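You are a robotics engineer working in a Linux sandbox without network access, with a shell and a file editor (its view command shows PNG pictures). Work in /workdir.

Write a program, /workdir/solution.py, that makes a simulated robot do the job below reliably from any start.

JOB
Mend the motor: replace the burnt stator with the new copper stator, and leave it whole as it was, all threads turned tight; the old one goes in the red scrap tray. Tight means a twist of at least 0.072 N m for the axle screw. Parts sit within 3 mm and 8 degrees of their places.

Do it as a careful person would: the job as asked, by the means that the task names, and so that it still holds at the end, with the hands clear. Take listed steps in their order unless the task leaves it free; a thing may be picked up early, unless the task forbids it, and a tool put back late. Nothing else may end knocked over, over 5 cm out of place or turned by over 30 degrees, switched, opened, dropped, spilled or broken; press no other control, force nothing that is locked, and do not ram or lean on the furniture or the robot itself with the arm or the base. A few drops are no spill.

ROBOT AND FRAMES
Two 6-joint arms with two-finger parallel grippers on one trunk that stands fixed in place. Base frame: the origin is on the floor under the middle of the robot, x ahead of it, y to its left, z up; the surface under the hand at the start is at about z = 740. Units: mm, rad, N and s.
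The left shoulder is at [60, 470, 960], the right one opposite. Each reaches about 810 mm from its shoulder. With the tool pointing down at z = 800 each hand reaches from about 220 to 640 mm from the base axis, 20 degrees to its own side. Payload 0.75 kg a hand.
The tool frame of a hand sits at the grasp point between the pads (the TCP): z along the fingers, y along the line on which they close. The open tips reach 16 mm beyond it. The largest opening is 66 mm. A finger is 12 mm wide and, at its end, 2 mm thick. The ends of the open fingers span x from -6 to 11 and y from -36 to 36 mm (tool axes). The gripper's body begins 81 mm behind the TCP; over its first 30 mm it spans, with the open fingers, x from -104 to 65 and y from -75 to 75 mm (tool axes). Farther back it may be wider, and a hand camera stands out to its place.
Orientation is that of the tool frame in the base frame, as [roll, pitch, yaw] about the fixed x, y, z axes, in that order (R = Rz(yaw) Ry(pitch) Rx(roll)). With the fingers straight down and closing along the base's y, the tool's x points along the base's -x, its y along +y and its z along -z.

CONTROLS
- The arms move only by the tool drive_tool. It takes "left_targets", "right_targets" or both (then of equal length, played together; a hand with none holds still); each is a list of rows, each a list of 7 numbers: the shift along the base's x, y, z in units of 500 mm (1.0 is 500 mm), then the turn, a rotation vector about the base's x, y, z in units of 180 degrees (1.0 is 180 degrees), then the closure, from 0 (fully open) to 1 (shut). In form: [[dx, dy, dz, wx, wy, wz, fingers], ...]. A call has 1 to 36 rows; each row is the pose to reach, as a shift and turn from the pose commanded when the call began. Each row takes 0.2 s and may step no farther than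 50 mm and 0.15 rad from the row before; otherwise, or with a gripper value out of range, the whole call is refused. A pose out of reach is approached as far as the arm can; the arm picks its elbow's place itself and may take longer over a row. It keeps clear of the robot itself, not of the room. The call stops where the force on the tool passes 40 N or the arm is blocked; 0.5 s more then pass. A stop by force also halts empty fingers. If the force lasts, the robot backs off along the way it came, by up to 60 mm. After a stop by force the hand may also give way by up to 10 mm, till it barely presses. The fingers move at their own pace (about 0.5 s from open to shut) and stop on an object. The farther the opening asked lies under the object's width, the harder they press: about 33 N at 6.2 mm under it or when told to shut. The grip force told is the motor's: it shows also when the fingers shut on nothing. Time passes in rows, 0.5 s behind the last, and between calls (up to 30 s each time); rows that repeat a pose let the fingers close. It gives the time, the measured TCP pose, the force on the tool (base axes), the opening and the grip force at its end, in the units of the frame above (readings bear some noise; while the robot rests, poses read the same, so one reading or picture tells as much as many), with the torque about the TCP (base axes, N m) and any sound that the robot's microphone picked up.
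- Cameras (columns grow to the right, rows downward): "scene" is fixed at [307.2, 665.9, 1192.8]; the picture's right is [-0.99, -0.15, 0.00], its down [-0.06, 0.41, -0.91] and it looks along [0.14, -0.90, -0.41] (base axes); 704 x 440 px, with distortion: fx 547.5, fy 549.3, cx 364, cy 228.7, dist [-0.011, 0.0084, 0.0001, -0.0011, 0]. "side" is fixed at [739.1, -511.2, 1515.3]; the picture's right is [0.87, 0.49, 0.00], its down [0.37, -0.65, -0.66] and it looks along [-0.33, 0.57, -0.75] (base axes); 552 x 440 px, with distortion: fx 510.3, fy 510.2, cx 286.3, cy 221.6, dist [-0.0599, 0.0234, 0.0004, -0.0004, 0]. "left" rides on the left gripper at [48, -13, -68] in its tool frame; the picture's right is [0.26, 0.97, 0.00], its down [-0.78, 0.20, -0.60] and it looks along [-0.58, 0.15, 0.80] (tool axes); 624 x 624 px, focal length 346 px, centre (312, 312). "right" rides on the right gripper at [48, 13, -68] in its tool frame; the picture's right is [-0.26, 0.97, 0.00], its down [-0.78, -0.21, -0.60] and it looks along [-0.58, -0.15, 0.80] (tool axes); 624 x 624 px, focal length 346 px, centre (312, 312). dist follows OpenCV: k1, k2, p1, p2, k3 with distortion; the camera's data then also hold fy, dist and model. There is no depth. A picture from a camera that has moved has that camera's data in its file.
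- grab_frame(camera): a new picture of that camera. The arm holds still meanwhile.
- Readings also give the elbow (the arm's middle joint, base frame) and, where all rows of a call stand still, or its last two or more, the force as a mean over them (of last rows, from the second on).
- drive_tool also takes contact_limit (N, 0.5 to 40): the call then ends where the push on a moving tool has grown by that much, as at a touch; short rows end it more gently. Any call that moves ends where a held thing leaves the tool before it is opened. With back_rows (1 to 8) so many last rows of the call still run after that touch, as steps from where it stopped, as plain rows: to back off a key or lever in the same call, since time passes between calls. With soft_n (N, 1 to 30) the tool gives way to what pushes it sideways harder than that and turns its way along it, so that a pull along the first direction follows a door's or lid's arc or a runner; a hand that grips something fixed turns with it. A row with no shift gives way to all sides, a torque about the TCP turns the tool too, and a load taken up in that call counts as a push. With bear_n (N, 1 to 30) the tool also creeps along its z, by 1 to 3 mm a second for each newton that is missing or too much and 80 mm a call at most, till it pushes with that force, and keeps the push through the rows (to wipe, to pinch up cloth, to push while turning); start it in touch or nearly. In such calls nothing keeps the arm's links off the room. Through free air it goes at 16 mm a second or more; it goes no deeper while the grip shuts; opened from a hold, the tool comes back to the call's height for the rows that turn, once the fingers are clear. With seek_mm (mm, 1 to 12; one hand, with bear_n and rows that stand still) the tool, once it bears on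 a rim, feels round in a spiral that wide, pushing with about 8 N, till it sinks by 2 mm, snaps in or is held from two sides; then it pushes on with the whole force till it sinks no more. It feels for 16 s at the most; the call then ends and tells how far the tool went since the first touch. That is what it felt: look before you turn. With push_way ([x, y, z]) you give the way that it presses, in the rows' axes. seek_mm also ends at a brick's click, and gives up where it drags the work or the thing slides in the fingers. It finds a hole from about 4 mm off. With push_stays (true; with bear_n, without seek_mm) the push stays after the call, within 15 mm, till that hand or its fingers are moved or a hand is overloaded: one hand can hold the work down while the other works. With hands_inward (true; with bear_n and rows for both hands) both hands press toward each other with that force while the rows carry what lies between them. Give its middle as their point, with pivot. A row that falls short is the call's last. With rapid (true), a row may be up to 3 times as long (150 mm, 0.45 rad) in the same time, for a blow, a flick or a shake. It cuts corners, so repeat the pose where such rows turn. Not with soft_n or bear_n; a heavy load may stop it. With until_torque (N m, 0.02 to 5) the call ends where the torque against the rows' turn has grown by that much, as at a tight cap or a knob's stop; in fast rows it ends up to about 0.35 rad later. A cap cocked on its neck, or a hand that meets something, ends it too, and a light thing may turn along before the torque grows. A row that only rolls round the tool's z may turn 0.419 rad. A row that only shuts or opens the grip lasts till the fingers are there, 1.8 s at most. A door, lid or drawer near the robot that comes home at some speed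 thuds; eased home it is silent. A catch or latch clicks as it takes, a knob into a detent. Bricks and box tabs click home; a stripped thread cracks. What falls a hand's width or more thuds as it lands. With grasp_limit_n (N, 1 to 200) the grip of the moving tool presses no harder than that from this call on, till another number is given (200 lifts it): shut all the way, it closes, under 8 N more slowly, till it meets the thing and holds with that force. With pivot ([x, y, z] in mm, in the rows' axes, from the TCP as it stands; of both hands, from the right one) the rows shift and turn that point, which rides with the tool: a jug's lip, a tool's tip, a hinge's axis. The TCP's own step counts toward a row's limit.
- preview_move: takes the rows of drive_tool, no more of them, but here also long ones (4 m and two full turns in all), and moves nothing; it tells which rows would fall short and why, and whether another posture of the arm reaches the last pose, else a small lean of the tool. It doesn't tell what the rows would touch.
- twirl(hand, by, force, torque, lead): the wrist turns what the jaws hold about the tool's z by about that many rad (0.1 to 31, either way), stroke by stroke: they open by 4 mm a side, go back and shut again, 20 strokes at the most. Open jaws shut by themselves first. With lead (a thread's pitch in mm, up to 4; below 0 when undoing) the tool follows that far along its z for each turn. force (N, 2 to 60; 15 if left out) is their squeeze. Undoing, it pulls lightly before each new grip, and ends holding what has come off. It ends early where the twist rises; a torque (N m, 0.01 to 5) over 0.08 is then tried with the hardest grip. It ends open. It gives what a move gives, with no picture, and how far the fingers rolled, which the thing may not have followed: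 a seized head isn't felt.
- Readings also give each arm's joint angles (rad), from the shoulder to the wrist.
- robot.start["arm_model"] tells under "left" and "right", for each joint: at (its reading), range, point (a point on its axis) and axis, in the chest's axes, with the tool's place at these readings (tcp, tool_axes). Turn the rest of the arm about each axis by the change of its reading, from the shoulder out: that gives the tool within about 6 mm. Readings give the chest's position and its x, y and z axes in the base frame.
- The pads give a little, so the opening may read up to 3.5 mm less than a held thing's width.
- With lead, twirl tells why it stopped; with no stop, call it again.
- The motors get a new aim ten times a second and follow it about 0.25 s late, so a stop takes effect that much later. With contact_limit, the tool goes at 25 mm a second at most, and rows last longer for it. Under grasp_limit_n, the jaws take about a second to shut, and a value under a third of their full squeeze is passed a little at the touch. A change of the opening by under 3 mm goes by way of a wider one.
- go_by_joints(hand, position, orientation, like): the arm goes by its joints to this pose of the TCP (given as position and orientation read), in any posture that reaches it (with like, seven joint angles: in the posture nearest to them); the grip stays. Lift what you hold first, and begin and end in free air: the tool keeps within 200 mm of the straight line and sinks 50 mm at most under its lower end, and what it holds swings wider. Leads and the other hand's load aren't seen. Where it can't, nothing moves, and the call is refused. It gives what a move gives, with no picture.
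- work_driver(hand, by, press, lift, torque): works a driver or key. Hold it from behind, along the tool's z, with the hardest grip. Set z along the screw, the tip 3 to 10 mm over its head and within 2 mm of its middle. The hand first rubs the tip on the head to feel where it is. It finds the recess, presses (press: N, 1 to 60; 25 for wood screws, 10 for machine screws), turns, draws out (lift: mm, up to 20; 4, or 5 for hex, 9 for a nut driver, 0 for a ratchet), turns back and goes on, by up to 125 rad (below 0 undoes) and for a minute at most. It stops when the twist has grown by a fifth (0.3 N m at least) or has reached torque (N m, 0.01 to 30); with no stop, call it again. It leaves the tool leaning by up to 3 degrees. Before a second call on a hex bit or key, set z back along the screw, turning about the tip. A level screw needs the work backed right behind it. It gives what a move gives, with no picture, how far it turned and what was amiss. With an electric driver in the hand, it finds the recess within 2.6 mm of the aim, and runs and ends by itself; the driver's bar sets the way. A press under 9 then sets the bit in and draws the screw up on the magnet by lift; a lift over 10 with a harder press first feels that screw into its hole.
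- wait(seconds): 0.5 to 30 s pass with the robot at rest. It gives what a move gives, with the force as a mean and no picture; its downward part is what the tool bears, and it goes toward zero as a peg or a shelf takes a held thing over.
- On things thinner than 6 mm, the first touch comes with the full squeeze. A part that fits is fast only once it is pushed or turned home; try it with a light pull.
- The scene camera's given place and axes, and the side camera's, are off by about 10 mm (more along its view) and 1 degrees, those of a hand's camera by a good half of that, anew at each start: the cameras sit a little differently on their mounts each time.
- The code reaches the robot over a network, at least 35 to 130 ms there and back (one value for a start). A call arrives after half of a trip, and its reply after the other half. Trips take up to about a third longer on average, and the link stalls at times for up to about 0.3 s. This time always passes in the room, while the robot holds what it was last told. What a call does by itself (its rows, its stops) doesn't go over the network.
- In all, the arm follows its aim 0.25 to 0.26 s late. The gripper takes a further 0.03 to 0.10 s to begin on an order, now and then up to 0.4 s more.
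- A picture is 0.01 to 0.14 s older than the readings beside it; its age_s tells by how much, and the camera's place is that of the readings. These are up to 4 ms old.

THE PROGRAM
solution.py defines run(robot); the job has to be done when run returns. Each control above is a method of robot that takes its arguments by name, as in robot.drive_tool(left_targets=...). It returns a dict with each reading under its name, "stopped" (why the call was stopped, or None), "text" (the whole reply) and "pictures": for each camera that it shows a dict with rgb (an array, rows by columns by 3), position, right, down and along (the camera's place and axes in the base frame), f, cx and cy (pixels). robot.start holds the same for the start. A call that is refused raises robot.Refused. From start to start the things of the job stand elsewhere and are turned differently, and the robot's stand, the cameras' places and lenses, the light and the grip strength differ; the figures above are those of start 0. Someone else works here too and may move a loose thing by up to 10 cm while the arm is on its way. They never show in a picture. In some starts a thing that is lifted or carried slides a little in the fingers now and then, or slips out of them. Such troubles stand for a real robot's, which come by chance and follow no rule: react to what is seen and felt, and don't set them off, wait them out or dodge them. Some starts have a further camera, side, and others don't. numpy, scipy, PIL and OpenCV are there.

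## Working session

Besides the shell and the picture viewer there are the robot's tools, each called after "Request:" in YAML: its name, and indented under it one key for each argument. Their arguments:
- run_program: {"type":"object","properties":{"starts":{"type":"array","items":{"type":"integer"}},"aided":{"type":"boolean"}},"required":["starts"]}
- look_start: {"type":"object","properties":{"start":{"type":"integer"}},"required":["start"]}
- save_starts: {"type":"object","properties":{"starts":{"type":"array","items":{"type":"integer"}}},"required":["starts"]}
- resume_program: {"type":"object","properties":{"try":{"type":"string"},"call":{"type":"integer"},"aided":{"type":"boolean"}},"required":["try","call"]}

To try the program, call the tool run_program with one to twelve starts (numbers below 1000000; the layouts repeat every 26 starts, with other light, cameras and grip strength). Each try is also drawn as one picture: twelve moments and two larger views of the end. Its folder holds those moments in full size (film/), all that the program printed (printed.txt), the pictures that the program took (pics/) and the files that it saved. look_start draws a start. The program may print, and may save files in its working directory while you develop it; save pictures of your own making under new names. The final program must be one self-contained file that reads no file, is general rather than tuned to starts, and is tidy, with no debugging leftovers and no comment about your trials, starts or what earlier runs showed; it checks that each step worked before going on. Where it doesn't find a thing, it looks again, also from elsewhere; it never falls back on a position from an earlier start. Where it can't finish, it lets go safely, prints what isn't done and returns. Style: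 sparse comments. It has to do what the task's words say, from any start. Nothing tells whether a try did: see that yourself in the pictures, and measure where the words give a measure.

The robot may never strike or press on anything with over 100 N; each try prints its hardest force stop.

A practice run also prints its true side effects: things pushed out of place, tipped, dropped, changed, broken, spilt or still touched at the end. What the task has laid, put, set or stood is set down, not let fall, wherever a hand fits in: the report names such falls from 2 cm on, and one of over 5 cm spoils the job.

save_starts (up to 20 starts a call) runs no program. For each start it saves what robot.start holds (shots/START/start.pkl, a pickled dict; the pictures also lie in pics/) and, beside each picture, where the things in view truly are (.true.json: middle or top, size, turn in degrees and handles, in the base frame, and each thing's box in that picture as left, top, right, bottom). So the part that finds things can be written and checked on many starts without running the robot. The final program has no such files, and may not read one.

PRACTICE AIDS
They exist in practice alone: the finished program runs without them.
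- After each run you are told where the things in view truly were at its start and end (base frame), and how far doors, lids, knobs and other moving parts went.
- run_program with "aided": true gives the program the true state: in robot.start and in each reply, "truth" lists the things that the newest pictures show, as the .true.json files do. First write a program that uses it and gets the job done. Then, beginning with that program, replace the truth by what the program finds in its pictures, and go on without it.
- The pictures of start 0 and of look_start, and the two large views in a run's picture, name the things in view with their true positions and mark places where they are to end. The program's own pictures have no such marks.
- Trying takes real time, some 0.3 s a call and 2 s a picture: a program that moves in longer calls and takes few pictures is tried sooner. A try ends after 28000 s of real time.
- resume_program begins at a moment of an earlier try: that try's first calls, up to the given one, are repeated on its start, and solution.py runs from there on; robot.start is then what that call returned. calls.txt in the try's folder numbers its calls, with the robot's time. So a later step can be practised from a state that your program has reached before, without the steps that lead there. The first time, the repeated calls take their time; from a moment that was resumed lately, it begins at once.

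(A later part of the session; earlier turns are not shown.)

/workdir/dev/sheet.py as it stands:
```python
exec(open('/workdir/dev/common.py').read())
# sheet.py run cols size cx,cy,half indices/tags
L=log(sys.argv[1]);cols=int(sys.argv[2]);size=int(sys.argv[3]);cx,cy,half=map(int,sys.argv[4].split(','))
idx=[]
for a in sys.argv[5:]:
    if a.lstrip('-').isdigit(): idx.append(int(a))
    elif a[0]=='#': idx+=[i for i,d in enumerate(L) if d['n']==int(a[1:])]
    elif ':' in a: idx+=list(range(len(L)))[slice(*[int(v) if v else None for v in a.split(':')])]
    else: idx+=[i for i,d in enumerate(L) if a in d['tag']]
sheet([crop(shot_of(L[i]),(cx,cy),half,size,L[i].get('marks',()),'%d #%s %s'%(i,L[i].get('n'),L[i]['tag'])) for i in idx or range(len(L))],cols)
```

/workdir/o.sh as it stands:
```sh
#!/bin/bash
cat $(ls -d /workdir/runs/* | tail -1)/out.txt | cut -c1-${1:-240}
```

```bash
cd /workdir && ./o.sh 200 | grep -v "fit screw\|shift" | head -250
```

```text
STEP 0 look over the table: call 0, 0 s, real 1 s
    cal right 1.00 183 [ 0.    0.   -2.18] site [ 474.8  -157.53  750.1 ] [-0.   -0.17 -0.31 -2.15 -0.6  -0.01]
    cal right 1.00 174 [-1.82 -6.72  0.36] site [ 477.   -152.59  749.64] [-0.    0.96 -1.85 -2.01 -0.35 -1.99]
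    cal right 1.00 111 [-0.85 -1.47 -1.04] site [ 475.48 -152.44  747.17] [ 0.08  0.71 -0.97 -1.99 -1.02 -2.19]
    #14 travel right 1 [-55. -43. 190.] yaw 3 lean 6 miss [2. 0. 5.]
    cal right 1.00 170 [ 0.15 -0.15  0.71] site [ 475.48 -152.96  747.35] [ 0.06  0.66 -0.88 -2.01 -1.05 -2.16]
    #16 travel right 1 [-79. -61. 175.] yaw 26 lean 17 miss [1. 1. 7.]
    cal right 1.00 170 [1.08 0.34 1.76] site [ 474.85 -154.04  747.13] [ 0.06  0.44 -0.41 -2.04 -1.3  -2.06]
    #18 travel right 1 [-20. -15. 180.] yaw -31 lean 0 miss [0. 0. 1.]
    cal right 1.00 175 [-0.93 -0.73 -0.84] site [ 473.88 -154.38  747.83] [ 0.08  0.23 -0.25 -2.   -1.27 -2.03]
    #20 travel right 1 [ -8.  -6. 120.] yaw 3 lean 0 miss [ 1. -0.  0.]
    cal right 0.93 156 [-0.06 -0.47  1.13] site [ 473.41 -154.34  747.41] [ 0.1   0.33 -0.32 -1.97 -1.21 -2.04]
    #22 travel right 1 [-172. -247.  273.] yaw 0 lean 0 miss [-0. -1.  6.]
    #23 travel left 2 [-176.  483.  253.] yaw 0 lean 0 miss [-0. -0.  2.]
    #25 travel left 1 [-175.  273.  253.] yaw -17 lean 0 miss [-1.  1.  0.]
    #27 travel left 1 [-167.  249.  215.] yaw -56 lean 20 miss [ 0. -1.  5.]
    cal left 1.00 158 [ -4.52 -13.15  18.96] site [ 459.99 -150.2   749.35] [ 0.   -0.2   0.43 -0.61  2.3  -0.24]
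    #29 travel left 1 [-118.  186.  190.] yaw -29 lean 20 miss [-1.  2.  1.]
    #31 travel left 1 [-91. 143. 170.] yaw -80 lean 17 miss [-1.  1. -1.]
    cal left 0.97 149 [-0.47 -0.12  0.77] site [ 459.67 -150.94  748.58] [ 0.01  0.02  0.34 -0.61  2.17 -0.36]
    #33 travel left 1 [-70. 109. 140.] yaw -57 lean 23 miss [-0.  0. -0.]
    cal left 0.90 131 [-0.43  1.    0.09] site [ 459.12 -149.83  748.74] [ 0.04 -0.12  0.56 -0.66  2.1  -0.23]
    grasp right burnt stator [1.29 0.52 0.  ]
   things [-124.44  228.04   20.11] [-110.48  -38.41    8.45] driver [ -84.47 -172.11  142.  ] heading 29.999999999999996 True True
STEP 1 undo the screw: call 34, 44 s, real 49 s
    #36 travel left 1 [-158.  550.  271.] yaw -0 lean 0 miss [-2.  1.  5.]
    #38 travel right 3 [ 0.  0. 99.] yaw -128 lean 0 miss [1. 1. 1.]
    #41 screw 0.00 TRUE [ 0.  0. 61.] y-90 t0 (0) TRUE [ 0.  0. 62.] y-90 t0 (0)
      land True 2 at [-0.42 -1.23 85.5 ] miss [ 0.25 -0.07 -0.47] [ 0.2 -0.2 -0.1] sag [  0. -20.  -9.   0.   4.   3.]
    pinch 0.0 True 6 w 7.7 [-0.36 -1.39 83.82] rest 83.85
    #51 screw 0.61 TRUE [ 0.  0. 61.] y-118 t0 (0) TRUE [ 0.  0. 62.] y-90 t0 (0)
      land True 2 at [-0.46 -1.18 85.5 ] miss [ 0.17 -0.44 -0.11] [-0.1  0.1 -0. ] sag [  3. -19. -10.  -0.   4.   4.]
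    pinch 0.6 True 6 w 7.7 [-0.8 -1.3 83.8] rest 83.63
    #61 screw 1.00 TRUE [ 0.  0. 62.] y-147 t0 (0) TRUE [ 0.  0. 62.] y-90 t0 (0)
      land True 2 at [-0.55 -1.19 85.13] miss [-0.34  0.06 -0.09] [-0.2  0.1 -0.3] sag [  0. -19. -10.   0.   2.   1.]
    pinch 1.0 True 4 w 7.5 [-0.69 -1.44 85.02] rest 83.63
    #69 screw 1.57 TRUE [ 0.  0. 63.] y-175 t0 (0) TRUE [ 0.  0. 62.] y-90 t0 (0)
    pinch 1.6 True 2 w 7.9 [-1.12 -1.32 85.05] rest 83.63
    #75 screw 2.08 TRUE [ 0.  0. 64.] y156 t0 (0) TRUE [ 0.  0. 62.] y-90 t0 (0)
    pinch 2.1 True 2 w 7.9 [-0.19 -0.61 85.99] rest 83.63
    #81 screw 2.72 TRUE [ 0.  0. 64.] y128 t0 (0) TRUE [ 0.  0. 62.] y-90 t0 (0)
      land True 3 at [-0.44 -1.19 85.99] miss [0.52 0.14 0.48] [-0.2 -0.2 -0.1] sag [  2. -21.  -6.   3.  -0.   4.]
    pinch 2.7 True 5 w 7.7 [-0.13 -0.77 86.33] rest 83.63
    #90 screw 3.94 TRUE [ 0.  0. 65.] y97 t0 (0) TRUE [ 0.  0. 62.] y-90 t0 (0)
      land False 6 at [-0.33 -1.03 86.59] miss [0.29 1.31 0.74] [-0.1 -0.1  0.1] sag [  0. -22.  -3.   2.  -2.   0.]
    pinch 3.9 True 8 w 7.8 [-0.04 -0.42 86.53] rest 83.63
    #102 screw 3.32 TRUE [ 0.  0. 66.] y67 t0 (0) TRUE [ 0.  0. 62.] y-90 t0 (0)
    pinch 3.3 True 2 w 7.8 [-0.69 -1.18 86.83] rest 83.63
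    #108 screw 3.13 TRUE [ 0.  0. 66.] y40 t0 (0) TRUE [ 0.  0. 62.] y-90 t0 (0)
      land True 5 at [-0.86 -1.21 86.19] miss [-0.32 -0.27  0.47] [ 0.1  0.  -0. ] sag [  1. -20.  -7.  -0.  -1.   4.]
    pinch 3.1 True 7 w 8.2 [-1.08 -1.37 87.06] rest 83.63
    #119 screw 4.03 TRUE [ 0.  0. 66.] y25 t0 (0) TRUE [ 0.  0. 62.] y-88 t0 (0)
      land True 1 at [-0.64 -1.15 86.63] miss [0.33 0.09 0.18] [-0.  -0.1 -0.1] sag [  1. -20.  -6.   1.  -0.   3.]
    pinch 4.0 True 3 w 7.8 [-0.72 -1.18 86.18] rest 83.63
    #126 screw 4.23 TRUE [ 0.  0. 66.] y-3 t0 (0) TRUE [ 0.  0. 62.] y-88 t0 (0)
    pinch 4.2 True 2 w 7.6 [-0.8  -0.94 86.24] rest 83.63
STEP 2 take off the rotor bell: call 129, 205 s, real 178 s
    grasp right rotor bell [0.   0.52 0.  ]
    #131 travel right 1 [  3.   1. 101.] yaw 30 lean 0 miss [-1. -1. -3.]
      #132 fit rotor bell m0.94 s0.99 n99 [-0.54 -0.23 59.41] d [-0.54 -0.23  1.41] [-0.   0.3] y-0.2 TRUE [ 0.  0. 42.] y-90 t0 (0)
      land True 1 at [ 2.07  1.26 81.41] miss [-0.3  -0.04 -0.62] [-0.1  0.1  0.1] sag [  1. -21.  -6.   2.  -1.   3.]
      #134 fit rotor bell m0.93 s0.98 n100 [-0.67 -0.25 59.1 ] d [-0.14 -0.02 -0.31] [-0.   0.1] y-0.3 TRUE [ 0.  0. 42.] y-90 t0 (0)
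      land True 1 at [ 1.94  1.23 57.1 ] miss [0.16 0.11 0.72] [ 0.1  0.2 -0.2] sag [  2. -22.  -3.  -1.  -5.   2.]
      #136 fit rotor bell m0.89 s0.96 n82 [-0.7  -0.19 58.58] d [-0.03  0.06 -0.52] [-0.1  0.1] y-0.4 TRUE [ 0.  0. 42.] y-90 t0 (0)
    #137 gripped [ 2.19  1.25 56.3 ] w 48.2
    lifted [ 1.22  0.4  95.92] w 48.2 held [ 3.23  0.   -2.29]
    spot right 0.65 [112. -64. -10.]
    #143 travel right 3 [115. -62.  60.] yaw 30 lean 0 miss [-1. -0. -2.]
      #144 fit rotor bell m0.91 s0.89 n64 [111.54 -64.06  59.5 ] d [ 0.13  0.18 -0.53] [ 0.2 -0.2] y0.3 TRUE [112. -63.  43.] y-89 t0 (0)
      #144 fit rotor bell m0.91 s0.92 n66 [111.54 -64.04  59.5 ] d [0.   0.02 0.  ] [ 0.1 -0.2] y0.3 TRUE [112. -63.  43.] y-89 t0 (0)
      held [ 3.01  0.11 -1.76] [-0.  -0.5] w 48.2
      land True 2 at [114.54 -62.66  29.45] miss [ 0.33 -0.16 -0.46] [0.1 0.3 0.1] sag [  1. -26.  -2.  -0.  -4.   1.]
    #147 release at [112.39 -64.18  21.4 ] F [1.3, 0.4, 12.7]
      #151 fit rotor bell m0.96 s0.96 n96 [112.54 -63.91  21.98] d [ 0.25  0.18 -0.02] [ 0.2 -0.4] y0.2 TRUE [113. -64.   6.] y-89 t0 (0)
STEP 3 take off the bearing: call 151, 234 s, real 211 s
    grasp right bearing [0.15 0.52 0.  ]
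    #154 travel right 2 [  3.   1. 105.] yaw 30 lean 0 miss [-1.  2.  1.]
      #155 fit bearing m0.84 s0.89 n112 [-0.95 -0.48 54.94] d [-0.95 -0.48  1.94] [ 0.2 -0.5] y-0.0 TRUE [ 0.  0. 48.] y-90 t0 (0)
      land True 1 at [ 1.65  1.02 85.94] miss [ 0.48 -0.17  2.18] [ 0.3 -0.1  0.1] sag [  2. -22.  -4.  -3.  -3.   5.]
      #157 fit bearing m0.80 s0.85 n107 [-0.87 -0.49 54.22] d [ 0.08 -0.01 -0.72] [ 0.3 -0.3] y-0.0 TRUE [ 0.  0. 48.] y-90 t0 (0)
      land True 4 at [ 1.73  1.01 61.22] miss [-0.03  0.86  0.26] [ 0.2 -0.   0.2] sag [  1. -22.  -5.  -0.  -2.   6.]
      #162 fit bearing m0.77 s0.77 n97 [-0.69 -0.5  53.57] d [ 0.18 -0.01 -0.64] [ 0.1 -0.1] y-0.0 TRUE [ 0.  0. 48.] y-90 t0 (0)
    #163 gripped [ 2.87  1.21 60.71] w 21.4
    lifted [ 2.52  0.62 86.34] w 21.4 held [3.98 0.   7.12]
    spot right 0.59 [  40. -112.  -10.]
    #169 travel right 3 [  43. -110.   48.] yaw 30 lean 0 miss [ 1. -0.  1.]
      #170 fit bearing m0.99 s0.87 n92 [  40.88 -112.29   42.05] d [ 0.14  0.1  -0.2 ] [ 0.3 -0.2] y-0.3 TRUE [  41. -112.   36.] y-90 t0 (0)
      #170 fit bearing m0.99 s0.88 n93 [  40.89 -112.28   42.04] d [ 0.01  0.01 -0.01] [ 0.1 -0.3] y-0.3 TRUE [  41. -112.   36.] y-90 t0 (0)
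      held [3.79 0.02 7.33] [-0.2  0.2] w 21.4
      land True 1 at [  43.26 -110.13   17.36] miss [ 0.27  0.29 -0.04] [ 0.  -0.  -0.2] sag [  1. -22.  -4.  -0.  -2.   2.]
    #172 release at [  40.39 -112.11    1.19] F [-4.9, -2.1, 13.9]
      #176 fit bearing m0.97 s0.95 n120 [  40.65 -112.03    1.07] d [ 0.26 -0.01  0.07] [0.  0.2] y-0.1 TRUE [  41. -112.   -5.] y-90 t0 (0)
STEP 4 put the burnt stator in the tray: call 176, 261 s, real 235 s
    grasp right burnt stator [0.   0.52 0.  ]
    #180 travel right 3 [ 3.  1. 90.] yaw 30 lean 0 miss [-0.  0.  1.]
      land True 1 at [ 2.6  1.5 69. ] miss [-0.11 -0.65 -0.07] [-0.1  0.   0.2] sag [  1. -22.  -5.   1.  -2.   5.]
      land True 1 at [ 2.6  1.5 45. ] miss [0.19 0.38 0.74] [ 0.1 -0.1 -0.1] sag [  1. -21.  -5.   1.  -2.   4.]
    #186 gripped [ 2.93  1.4  45.26] w 40.1
    lifted [ 1.67  0.34 85.49] w 40.1 held [3.25 0.   3.25]
    spot right 2.16 [-133.77  193.28   -4.91]
    #192 travel right 3 [-132.  196.   90.] yaw 60 lean 0 miss [-0. -0. -2.]
      #193 fit scrap tray m0.99 s0.93 n39 [-124.42  225.93   20.79] d [ 0.01 -2.11  0.67] [-0.3 -0.1] y75.0 TRUE [-125.  225.    6.] y-105 t0 (0)
    #194 travel right 1 [-132.  196.   60.] yaw 60 lean 0 miss [-1. -0. -2.]
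      land True 1 at [-132.15  196.08   24.35] miss [ 0.73 -0.53 -1.75] [-0.   0.1 -0. ] sag [  2. -23.  -5.   0.  -0.   5.]
    #196 release at [-133.97  193.59   10.56] F [-1.1, -2.3, 10.0]
      #200 fit burnt stator m0.79 s0.73 n52 [-135.46  192.94   13.14] d [-1.48 -0.85  1.05] [-0.2 -0.2] y30.3 TRUE [-135.  193.    2.] y-59 t0 (0)
STEP 5 put on the copper stator: call 200, 288 s, real 261 s
    #201 travel right 1 [-140.  -66.   81.] yaw 43 lean 0 miss [2. 0. 4.]
      #203 fit copper stator m0.72 s0.97 n151 [-108.99  -38.34    7.71] d [ 1.48  0.08 -0.74] [-0.5  0.1] y9.4 TRUE [-109.  -39.   -1.] y160 t0 (0)
    grasp right copper stator [0.21 1.05 0.  ]
    grasp left copper stator [inf  0.  0.]
    grasp right copper stator [0.21 1.05 0.  ]
    #207 travel right 3 [-108.  -36.   56.] yaw 69 lean 0 miss [0. 1. 3.]
      #208 fit copper stator m0.78 s0.78 n121 [-108.99  -37.75    6.34] d [ 0.    0.59 -1.37] [-0.   0.1] y9.7 TRUE [-109.  -39.   -1.] y160 t0 (0)
      land True 1 at [-107.95  -34.94   33.34] miss [-0.34  0.51  2.27] [ 0.1 -0.  -0.1] sag [  2. -19.  -5.  -1.  -3.   4.]
      #210 fit copper stator m0.67 s0.75 n117 [-108.69  -37.82    6.67] d [ 0.31 -0.07  0.33] [0.1 0.2] y9.6 TRUE [-109.  -39.   -1.] y160 t0 (0)
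      land True 1 at [-107.64  -35.01    9.67] miss [0.59 0.07 0.38] [-0.  -0.1  0.2] sag [  2. -18.  -5.   1.  -3.   5.]
      #212 fit copper stator m0.69 s0.63 n99 [-109.08  -37.97    6.96] d [-0.4  -0.15  0.3 ] [-0.2  0.4] y9.3 TRUE [-109.  -39.   -1.] y160 t0 (0)
    #213 gripped [-106.06  -34.48    9.58] w 39.5
    lifted [-107.36  -34.63   29.23] w 39.5 held [4.32 0.   2.6 ]
      #217 fit copper stator m0.66 s0.64 n89 [-108.98  -38.83   27.39] d [-0.16 -0.15  0.77] [-0.7  0.3] y9.4 TRUE [-108.  -39.   18.] y160 t0 (0)
      #217 fit copper stator m0.65 s0.60 n84 [-108.93  -38.93   27.36] d [ 0.05 -0.09 -0.03] [0.  0.1] y9.8 TRUE [-108.  -39.   18.] y160 t0 (0)
      held [4.58 0.02 1.86] [-0.5  0.1] w 39.5
    #220 travel right 3 [ 4.  2. 98.] yaw 30 lean 0 miss [-1. -0. -2.]
      #221 fit copper stator m0.63 s0.71 n100 [-0.23  0.05 93.23] d [ 0.4   0.21 -0.55] [-0.3 -0.1] y-30.2 TRUE [-1.  0. 85.] y120 t0 (0)
      #221 fit copper stator m0.63 s0.73 n103 [-0.23  0.05 93.23] d [-0.01  0.   -0.  ] [-0.1  0.2] y-30.1 TRUE [-1.  0. 85.] y120 t0 (0)
      held [4.13 0.01 2.41] [-0.4  0.1] w 39.5
      land True 2 at [ 3.55  2.09 84.42] miss [ 0.03 -0.01 -0.4 ] [-0.   0.1 -0.2] sag [  1. -22.  -6.  -0.  -1.   2.]
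      #224 fit copper stator m0.65 s0.71 n100 [ 0.03 -0.01 81.63] d [ 0.01 -0.01  0.02] [-0.3 -0.2] y-30.3 TRUE [ 0.  0. 73.] y120 t0 (0)
      #224 fit copper stator m0.65 s0.72 n102 [ 0.02 -0.01 81.64] d [-0.01 -0.    0.  ] [-0.1  0.1] y-30.2 TRUE [ 0.  0. 73.] y120 t0 (0)
      held [ 4.13 -0.01  2.39] [-0.3  0.1] w 39.5
    #229 release at [ 0.5  -0.39 42.06] F [-2.7, -1.2, 11.7]
      #233 fit copper stator m0.70 s0.75 n117 [ 0.09 -0.07 42.65] d [-0.5   0.22  0.49] [ 0.  -0.3] y-29.6 TRUE [ 0.  0. 34.] y121 t0 (0)
STEP 6 put on the bearing: call 233, 325 s, real 299 s
    grasp right bearing [0.   0.52 0.  ]
    grasp left bearing [inf  0.  0.]
    grasp right bearing [0.   0.52 0.  ]
    #237 travel right 3 [  43. -111.   53.] yaw 30 lean 0 miss [-0.  1.  1.]
      #238 fit bearing m0.97 s0.94 n119 [  39.94 -112.05    1.54] d [-0.71 -0.02  0.47] [0.1 0.2] y-0.1 TRUE [  41. -112.   -5.] y-90 t0 (0)
      land True 1 at [  42.54 -110.56   32.54] miss [0.35 0.16 0.39] [-0.1  0.1 -0.1] sag [  1. -23.  -2.   1.  -4.   1.]
      #240 fit bearing m0.99 s0.94 n119 [  39.75 -112.06    1.61] d [-0.19 -0.    0.07] [0.1 0.1] y-0.1 TRUE [  41. -112.   -5.] y-90 t0 (0)
      land True 4 at [  42.35 -110.56    8.61] miss [-0.1   0.32  0.29] [-0.1 -0.1  0. ] sag [  1. -18.  -9.   2.  -0.   1.]
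      #245 fit bearing m0.99 s0.83 n105 [  39.01 -110.83    2.04] d [-0.74  1.23  0.43] [ 0.1 -0. ] y-0.1 TRUE [  40. -110.   -5.] y-91 t0 (0)
    #246 gripped [  44.33 -110.64    8.71] w 21.1
    lifted [  43.73 -110.37   27.92] w 21.1 held [4.73 0.   6.64]
      #250 fit bearing m0.99 s0.87 n91 [  40.74 -112.02   20.95] d [ 1.08  0.69 -0.31] [ 0.5 -0.3] y-0.0 TRUE [  41. -111.   15.] y-91 t0 (0)
      #250 fit bearing m0.99 s0.84 n88 [  40.68 -112.03   21.07] d [-0.06 -0.01  0.12] [0.3 0. ] y-0.0 TRUE [  41. -111.   15.] y-91 t0 (0)
      held [3.51 0.08 6.84] [-0.   0.2] w 21.1
    #253 travel right 3 [ 2.  1. 97.] yaw 30 lean 0 miss [0. 1. 0.]
      #254 fit bearing m0.99 s0.86 n90 [-0.3   0.68 90.04] d [ 0.03 -0.04 -0.07] [ 0.1 -0.2] y-0.4 TRUE [ 0.  1. 84.] y-92 t0 (0)
      #254 fit bearing m0.99 s0.86 n90 [-0.29  0.68 90.04] d [ 0.01 -0.   -0.  ] [ 0.1 -0.1] y-0.4 TRUE [ 0.  1. 84.] y-92 t0 (0)
      held [3.5  0.03 6.91] [-0.   0.2] w 21.1
      land True 3 at [ 2.33  1.22 82.92] miss [-0.14  0.2   0.78] [ 0.2 -0.2 -0.2] sag [  1. -17. -11.   0.   3.   2.]
      #258 fit bearing m0.99 s0.86 n90 [-0.83 -0.25 76.76] d [-0.01  0.02 -0.01] [ 0.1 -0.5] y-0.2 TRUE [-1.  0. 70.] y-92 t0 (0)
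      #258 fit bearing m0.99 s0.87 n91 [-0.84 -0.26 76.8 ] d [-0.01 -0.01  0.04] [ 0.2 -0.2] y-0.2 TRUE [-1.  0. 70.] y-92 t0 (0)
      held [3.52 0.04 6.88] [0.  0.1] w 21.1
    #261 release at [ 0.57  0.01 53.27] F [-0.1, -1.0, 14.8]
      #265 fit bearing m0.94 s0.83 n104 [-0.19  0.13 54.73] d [-0.54  0.03  1.27] [ 0.1 -0.1] y0.0 TRUE [ 0.  0. 48.] y-92 t0 (0)
STEP 7 put on the rotor bell: call 265, 360 s, real 330 s
    grasp right rotor bell [0.   0.52 0.  ]
    grasp left rotor bell [inf  0.  0.]
    grasp right rotor bell [0.   0.52 0.  ]
    #267 travel right 1 [115. -62.  65.] yaw 30 lean 0 miss [-1. -3. -2.]
      #268 fit rotor bell m0.95 s0.94 n95 [112.1  -64.48  23.54] d [-0.44 -0.57  1.56] [ 0.2 -0.4] y0.3 TRUE [113. -64.   6.] y-89 t0 (0)
      land True 1 at [114.69 -62.97  45.54] miss [ 0.06 -0.79 -0.8 ] [ 0.1  0.1 -0.1] sag [  3. -18. -12.  -2.   3.   3.]
      #270 fit rotor bell m0.95 s0.93 n93 [112.31 -64.34  23.22] d [ 0.2   0.14 -0.32] [ 0.3 -0.3] y0.3 TRUE [113. -64.   6.] y-89 t0 (0)
      land True 1 at [114.9  -62.82  21.22] miss [-0.63  0.21 -0.69] [-0.1  0.2  0.1] sag [  2. -20. -10.  -1.   0.   2.]
      #272 fit rotor bell m0.91 s0.83 n70 [112.09 -64.39  22.71] d [-0.22 -0.05 -0.51] [ 0.2 -0.4] y0.0 TRUE [113. -64.   6.] y-89 t0 (0)
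    #273 gripped [115.76 -62.8   20.57] w 48.3
    lifted [115.94 -63.52  39.19] w 48.3 held [ 3.96  0.   -2.15]
      #277 fit rotor bell m0.90 s0.91 n64 [113.03 -65.12  41.34] d [0.53 0.39 0.01] [ 0.2 -0.5] y0.0 TRUE [114. -64.  25.] y-90 t0 (0)
      #277 fit rotor bell m0.89 s0.89 n62 [113.03 -65.1   41.38] d [-0.    0.02  0.04] [ 0.  -0.4] y0.1 TRUE [114. -64.  25.] y-90 t0 (0)
      held [ 3.3   0.09 -2.2 ] [-0.1 -0.3] w 48.3
    #280 travel right 3 [  2.   1. 109.] yaw 30 lean 0 miss [-0.  1. -0.]
      #281 fit rotor bell m0.90 s0.93 n65 [ -1.15   0.65 110.68] d [-0.02 -0.06  0.01] [ 0.2 -0.1] y-0.5 TRUE [ 0.  1. 94.] y-90 t0 (0)
      #281 fit rotor bell m0.90 s0.91 n64 [ -1.15   0.68 110.66] d [-0.    0.03 -0.01] [ 0.1 -0.1] y-0.6 TRUE [ 0.  1. 94.] y-90 t0 (0)
      held [ 3.33  0.08 -2.2 ] [-0.1 -0.3] w 48.3
      land True 4 at [ 2.22  1.39 75.78] miss [0.15 0.02 0.23] [ 0.   0.1 -0.2] sag [  2. -23.  -5.  -2.  -2.   2.]
      #286 fit rotor bell m0.86 s0.88 n61 [-0.53 -0.11 78.22] d [ 0.03  0.05 -0.02] [-0.1  0.1] y-0.7 TRUE [ 0.  0. 61.] y-90 t1 (0)
      #286 fit rotor bell m0.87 s0.88 n61 [-0.53 -0.11 78.22] d [-0. -0.  0.] [-0.1  0.1] y-0.7 TRUE [ 0.  0. 61.] y-90 t1 (0)
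      held [ 3.29  0.11 -2.18] [-0.  -0.3] w 48.3
    #288 release at [-0.25 -0.48 58.6 ] F [-4.3, -2.9, 10.7]
      #292 fit rotor bell m0.94 s0.90 n92 [-0.3  -0.35 59.41] d [-0.15  0.02  0.71] [-0.1  0.2] y-0.2 TRUE [ 0.  0. 42.] y-90 t0 (0)
STEP 8 turn the screw tight: call 292, 390 s, real 365 s
    #296 travel right 3 [ 0.  0. 99.] yaw -156 lean 0 miss [-0.  1.  0.]
    #299 screw 4.48 TRUE [ 0.  0. 66.] y-31 t0 (0) TRUE [ 0.  0. 62.] y-88 t0 (0)
      land True 5 at [-1.17 -1.26 86.63] miss [-0.5  -0.22  0.34] [-0.1  0.1  0.3] sag [  1. -21.  -7.   1.   0.   2.]
    pinch 4.5 True 7 w 8.0 [-1.78 -1.48 86.57] rest 83.63
    #310 screw 3.52 TRUE [ 0.  0. 65.] y-2 t0 (0) TRUE [ 0.  0. 62.] y-88 t0 (0)
    pinch 3.5 True 2 w 7.7 [-1.27 -1.18 86.07] rest 83.63
    #316 screw 2.82 TRUE [ 0.  0. 64.] y29 t0 (0) TRUE [ 0.  0. 62.] y-88 t0 (0)
    pinch 2.8 True 2 w 8.1 [-1.24 -1.46 86.77] rest 83.63
    #322 screw 1.84 TRUE [ 0.  0. 63.] y59 t0 (0) TRUE [ 0.  0. 62.] y-88 t0 (0)
    pinch 1.8 True 2 w 8.0 [-1.54 -1.64 85.62] rest 83.63
    #328 screw 1.07 TRUE [ 0.  0. 63.] y87 t0 (0) TRUE [ 0.  0. 62.] y-88 t0 (0)
    pinch 1.1 True 2 w 7.8 [-1.14 -1.1  85.37] rest 83.63
    #334 screw 0.38 TRUE [ 0.  0. 62.] y115 t0 (0) TRUE [ 0.  0. 62.] y-88 t0 (0)
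      land True 6 at [-1.26 -1.3  85.5 ] miss [-0.22  1.03 -0.34] [-0.1  0.1  0.2] sag [  1. -20.  -7.   0.   1.   3.]
    pinch 0.4 True 10 w 7.8 [-0.99 -1.06 84.18] rest 83.80
    #348 screw 0.19 TRUE [ 0.  0. 62.] y-18 t0 (0) TRUE [ 0.  0. 62.] y-110 t0 (0)
    likeness 0.379
      land True 1 at [-1.28 -1.32 85.5 ] miss [-0.2  -0.06  0.17] [-0.1  0.1 -0.3] sag [  1. -21.  -6.   1.  -1.  -2.]
    pinch 0.2 True 5 w 7.7 [-0.91 -1.06 83.79] rest 83.48
    #357 screw -0.41 TRUE [ 0.  0. 61.] y-150 t0 (0) TRUE [ 0.  0. 62.] y-142 t0 (0)
    likeness 0.401
      land True 2 at [-1.3  -1.34 85.5 ] miss [-0.56  0.18  0.22] [-0.  -0.1  0.3] sag [  0. -20.  -6.   3.  -0.  -1.]
    pinch -0.4 True 6 w 8.0 [-1.58 -1.07 83.7 ] rest 83.57
    #367 screw -0.93 TRUE [ 0.  0. 61.] y77 t0 (0) TRUE [ 0.  0. 62.] y178 t0 (0)
    likeness 0.514
      land True 3 at [-1.43 -1.4  85.5 ] miss [-0.17 -0.57  0.12] [-0.  -0.1  0.1] sag [  1. -21.  -8.   0.   1.   3.]
    pinch -0.9 True 7 w 7.6 [-1.02 -1.28 83.91] rest 83.50
    #378 screw -1.20 TRUE [ 0.  0. 61.] y-41 t0 (0) TRUE [ 0.  0. 62.] y172 t0 (0)
    likeness 0.552
      land True 1 at [-1.42 -1.3  85.5 ] miss [-0.24  0.03  0.17] [-0.2  0.  -0.2] sag [ -0. -21.  -6.   2.  -2.  -2.]
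    pinch -1.2 True 5 w 7.9 [-0.9  -1.36 83.78] rest 83.65
    #387 screw -0.85 TRUE [ 0.  0. 61.] y-48 t0 (0) TRUE [ 0.  1. 62.] y172 t0 (0)
    likeness 0.948
      land True 1 at [-1.35 -1.16 85.5 ] miss [ 0.44 -0.4  -0.25] [ 0.2 -0.2  0.1] sag [  1. -20. -10.   1.   4.   1.]
    pinch -0.8 True 5 w 7.5 [-1.71 -0.86 83.83] rest 83.46
    #396 screw -0.70 TRUE [ 0.  0. 61.] y-49 t0 (0) TRUE [ 0.  1. 62.] y172 t0 (0)
    likeness 0.980
STEP 9 withdraw: call 396, 532 s, real 497 s
    #400 travel right 1 [-172. -247.  272.] yaw 0 lean 0 miss [-1.  1.  5.]
DONE call 400, 542 s, real 502 s
```

View /workdir/runs/031_start1/film.png

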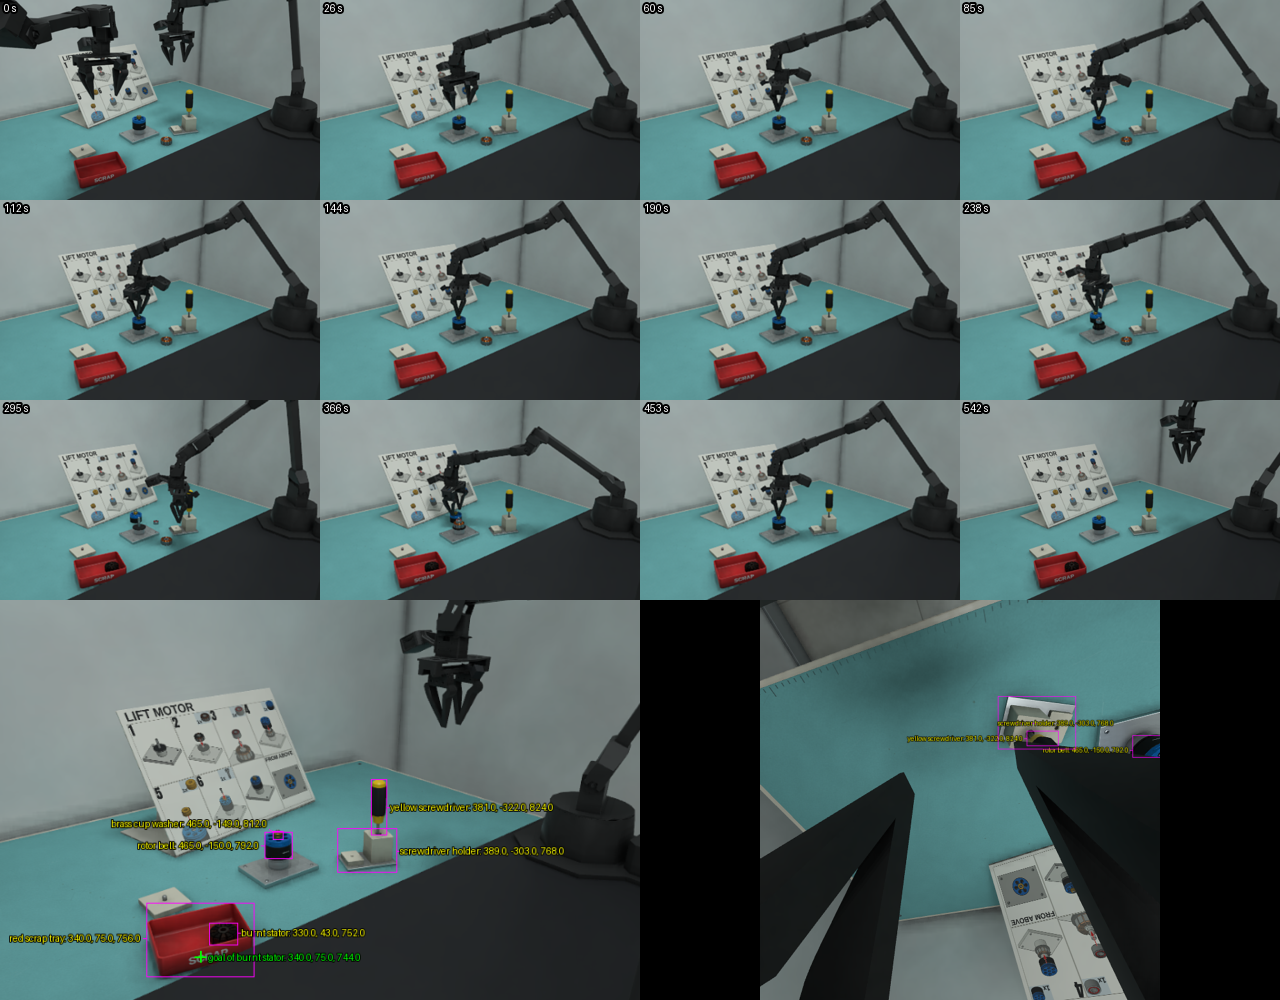

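```bash
cd /workdir && cat runs/031_start1/printed.txt; grep "fit screw" runs/031_start1/out.txt | cut -c1-60; python3 dev/sheet.py 031 4 450 312,312,312 '#162' '#181' '#200' '#212' '#224' '#233' '#258' '#286'
```

```text
      #41 fit screw m0.98 s1.00 n32 [ 0.48 -0.03 72.21] d [ 
      #51 fit screw m0.89 s0.88 n28 [ 0.42  0.03 72.83] d [ 
      #61 fit screw m0.81 s0.88 n28 [ 0.33  0.03 73.22] d [ 
      #69 fit screw m0.90 s0.66 n21 [ 0.23  0.02 73.78] d [ 
      #75 fit screw m0.87 s0.84 n27 [ 0.48  0.04 74.29] d [ 
      #81 fit screw m0.89 s0.78 n25 [ 0.45  0.02 74.93] d [ 
      #90 fit screw m0.86 s0.94 n30 [ 0.56  0.18 76.15] d [0
      #102 fit screw m0.80 s0.66 n21 [ 0.25  0.01 75.54] d [
      #108 fit screw m0.84 s0.59 n19 [ 0.02  0.   75.34] d [
      #119 fit screw m0.82 s0.66 n21 [ 0.24  0.06 76.24] d [
      #126 fit screw m0.77 s0.69 n22 [ 0.13  0.26 76.45] d [
      #299 fit screw m0.91 s0.91 n29 [ 0.18 -0.6  76.69] d [
      #310 fit screw m0.90 s0.78 n25 [ 0.18 -0.66 75.73] d [
      #316 fit screw m0.90 s0.88 n28 [ 0.29 -0.72 75.04] d [
      #322 fit screw m0.87 s0.72 n23 [ 0.16 -0.6  74.05] d [
      #328 fit screw m0.87 s0.72 n23 [-0.08 -0.69 73.28] d [
      #334 fit screw m0.86 s0.94 n30 [ 0.09 -0.65 72.6 ] d [
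      #348 fit screw m0.94 s0.88 n28 [ 0.07 -0.67 72.41] d [
      #357 fit screw m0.96 s0.88 n28 [ 0.05 -0.69 71.8 ] d [
      #367 fit screw m0.93 s0.84 n27 [-0.08 -0.76 71.29] d [
      #378 fit screw m0.87 s0.66 n21 [-0.07 -0.65 71.02] d [
      #387 fit screw m0.91 s0.66 n21 [ 0.   -0.51 71.37] d [
      #396 fit screw m0.89 s0.78 n25 [ 0.14 -0.53 71.51] d [
```

View /workdir/m.png

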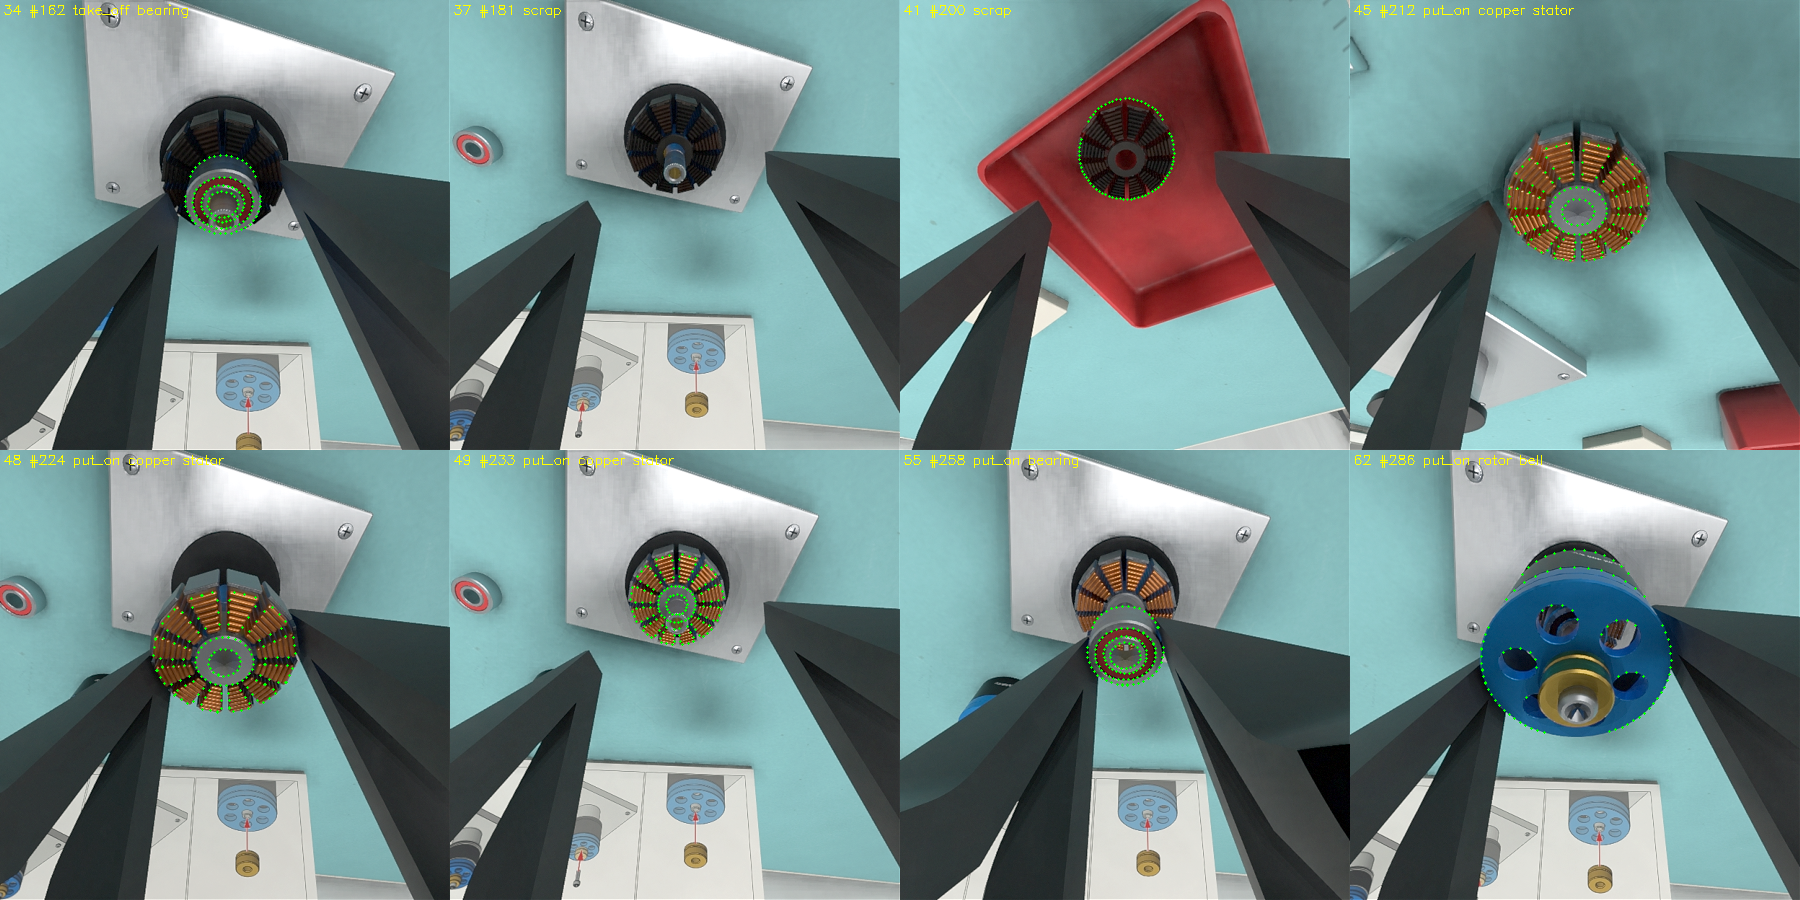

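```bash
cd /workdir && grep -A1 "shift" runs/031_start1/out.txt | grep -v "^--" | cut -c1-75 | paste - - | cut -c1-140 | head -70
```

```text
      shift [ 459.24 -147.6    -0.  ]	    cal right 1.00 183 [ 0.    0.   -2.18] site [ 474.8  -157.53  750.1 ] [
      shift [-1.17 -0.2   0.48]	      #41 fit screw m0.98 s1.00 n32 [ 0.48 -0.03 72.21] d [ 0.48 -0.03 -2.7
      shift [ 0.25 -0.3   0.21]	      #51 fit screw m0.89 s0.88 n28 [ 0.42  0.03 72.83] d [ 0.42  0.03 -2.1
      shift [-0.    0.13  0.27]	      #61 fit screw m0.81 s0.88 n28 [ 0.33  0.03 73.22] d [ 0.33  0.03 -1.7
      shift [ 0.44 -0.11  0.19]	      #69 fit screw m0.90 s0.66 n21 [ 0.23  0.02 73.78] d [ 0.23  0.02 -1.2
      shift [-0.44 -0.12  0.05]	      #75 fit screw m0.87 s0.84 n27 [ 0.48  0.04 74.29] d [ 0.48  0.04 -0.7
      shift [-0.06  0.16  0.06]	      #81 fit screw m0.89 s0.78 n25 [ 0.45  0.02 74.93] d [ 0.45  0.02 -0.0
      shift [ 0.02 -0.13  0.12]	      #90 fit screw m0.86 s0.94 n30 [ 0.56  0.18 76.15] d [0.56 0.18 1.15] 
      shift [-0.15  0.14 -0.41]	      #102 fit screw m0.80 s0.66 n21 [ 0.25  0.01 75.54] d [0.25 0.01 0.54]
      shift [ 0.19 -0.01 -0.43]	      #108 fit screw m0.84 s0.59 n19 [ 0.02  0.   75.34] d [0.02 0.   0.34]
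      shift [ 0.04 -0.11  0.16]	      #119 fit screw m0.82 s0.66 n21 [ 0.24  0.06 76.24] d [0.24 0.06 1.24]
      shift [-0.02  0.08  0.16]	      #126 fit screw m0.77 s0.69 n22 [ 0.13  0.26 76.45] d [0.13 0.26 1.45]
      shift [0.3  0.34 0.12]	      #132 fit rotor bell m0.94 s0.99 n99 [-0.54 -0.23 59.41] d [-0.54 -0.2
      shift [ 0.24 -0.07  0.21]	      #134 fit rotor bell m0.93 s0.98 n100 [-0.67 -0.25 59.1 ] d [-0.14 -0.
      shift [ 0.1  -0.29  0.25]	      #136 fit rotor bell m0.89 s0.96 n82 [-0.7  -0.19 58.58] d [-0.03  0.0
      shift [ 0.22  0.39 -0.98]	      #155 fit bearing m0.84 s0.89 n112 [-0.95 -0.48 54.94] d [-0.95 -0.48 
      shift [-0.11 -0.22  0.5 ]	      #157 fit bearing m0.80 s0.85 n107 [-0.87 -0.49 54.22] d [ 0.08 -0.01 
      shift [-0.47 -0.01  0.31]	      #162 fit bearing m0.77 s0.77 n97 [-0.69 -0.5  53.57] d [ 0.18 -0.01 -
      shift [ 0.24  0.1  -0.24]	      land True 1 at [ 2.6  1.5 69. ] miss [-0.11 -0.65 -0.07] [-0.1  0.   
      shift [-0.15 -0.15  0.15]	      land True 1 at [ 2.6  1.5 45. ] miss [0.19 0.38 0.74] [ 0.1 -0.1 -0.1
      shift [ 0.16 -0.    0.1 ]	    #186 gripped [ 2.93  1.4  45.26] w 40.1
      shift [ 0.28  0.09 -0.4 ]	      land True 2 at [ 3.55  2.09 84.42] miss [ 0.03 -0.01 -0.4 ] [-0.   0.
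      shift [-0.37 -0.    0.13]	    #229 release at [ 0.5  -0.39 42.06] F [-2.7, -1.2, 11.7]
      shift [ 0.37  0.07 -0.16]	      #233 fit copper stator m0.70 s0.75 n117 [ 0.09 -0.07 42.65] d [-0.5  
      shift [-0.34 -0.21  0.05]	      land True 3 at [ 2.33  1.22 82.92] miss [-0.14  0.2   0.78] [ 0.2 -0.
      shift [0.06 0.17 0.29]	    #261 release at [ 0.57  0.01 53.27] F [-0.1, -1.0, 14.8]
      shift [ 0.19 -0.   -0.87]	      #265 fit bearing m0.94 s0.83 n104 [-0.19  0.13 54.73] d [-0.54  0.03 
      shift [-0.35  0.32 -0.12]	      land True 4 at [ 2.22  1.39 75.78] miss [0.15 0.02 0.23] [ 0.   0.1 -
      shift [ 0.21 -0.41  0.66]	    #288 release at [-0.25 -0.48 58.6 ] F [-4.3, -2.9, 10.7]
      shift [ 0.15  0.12 -0.03]	      #292 fit rotor bell m0.94 s0.90 n92 [-0.3  -0.35 59.41] d [-0.15  0.0
      shift [-0.65  0.3  -0.71]	      #299 fit screw m0.91 s0.91 n29 [ 0.18 -0.6  76.69] d [ 0.18 -0.6   1.
      shift [ 0.08 -0.    0.4 ]	      #310 fit screw m0.90 s0.78 n25 [ 0.18 -0.66 75.73] d [ 0.18 -0.66  0.
      shift [-0.22  0.19 -0.1 ]	      #316 fit screw m0.90 s0.88 n28 [ 0.29 -0.72 75.04] d [ 0.29 -0.72  0.
      shift [ 0.1  -0.41  0.06]	      #322 fit screw m0.87 s0.72 n23 [ 0.16 -0.6  74.05] d [ 0.16 -0.6  -0.
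      shift [-0.01  0.28  0.16]	      #328 fit screw m0.87 s0.72 n23 [-0.08 -0.69 73.28] d [-0.08 -0.69 -1.
      shift [-0.07 -0.14 -0.22]	      #334 fit screw m0.86 s0.94 n30 [ 0.09 -0.65 72.6 ] d [ 0.09 -0.65 -2.
      shift [ 0.01 -0.    0.39]	      #348 fit screw m0.94 s0.88 n28 [ 0.07 -0.67 72.41] d [ 0.07 -0.67 -2.
      shift [ 0.08 -0.1  -0.12]	      #357 fit screw m0.96 s0.88 n28 [ 0.05 -0.69 71.8 ] d [ 0.05 -0.69 -3.
      shift [ 0.14  0.41 -0.11]	      #367 fit screw m0.93 s0.84 n27 [-0.08 -0.76 71.29] d [-0.08 -0.76 -3.
      shift [-0.43 -0.41 -0.06]	      #378 fit screw m0.87 s0.66 n21 [-0.07 -0.65 71.02] d [-0.07 -0.65 -3.
      shift [ 0.42 -0.23  0.23]	      #387 fit screw m0.91 s0.66 n21 [ 0.   -0.51 71.37] d [ 0.   -0.51 -3.
      shift [0.36 0.52 0.07]	      #396 fit screw m0.89 s0.78 n25 [ 0.14 -0.53 71.51] d [ 0.14 -0.53 -3.
```

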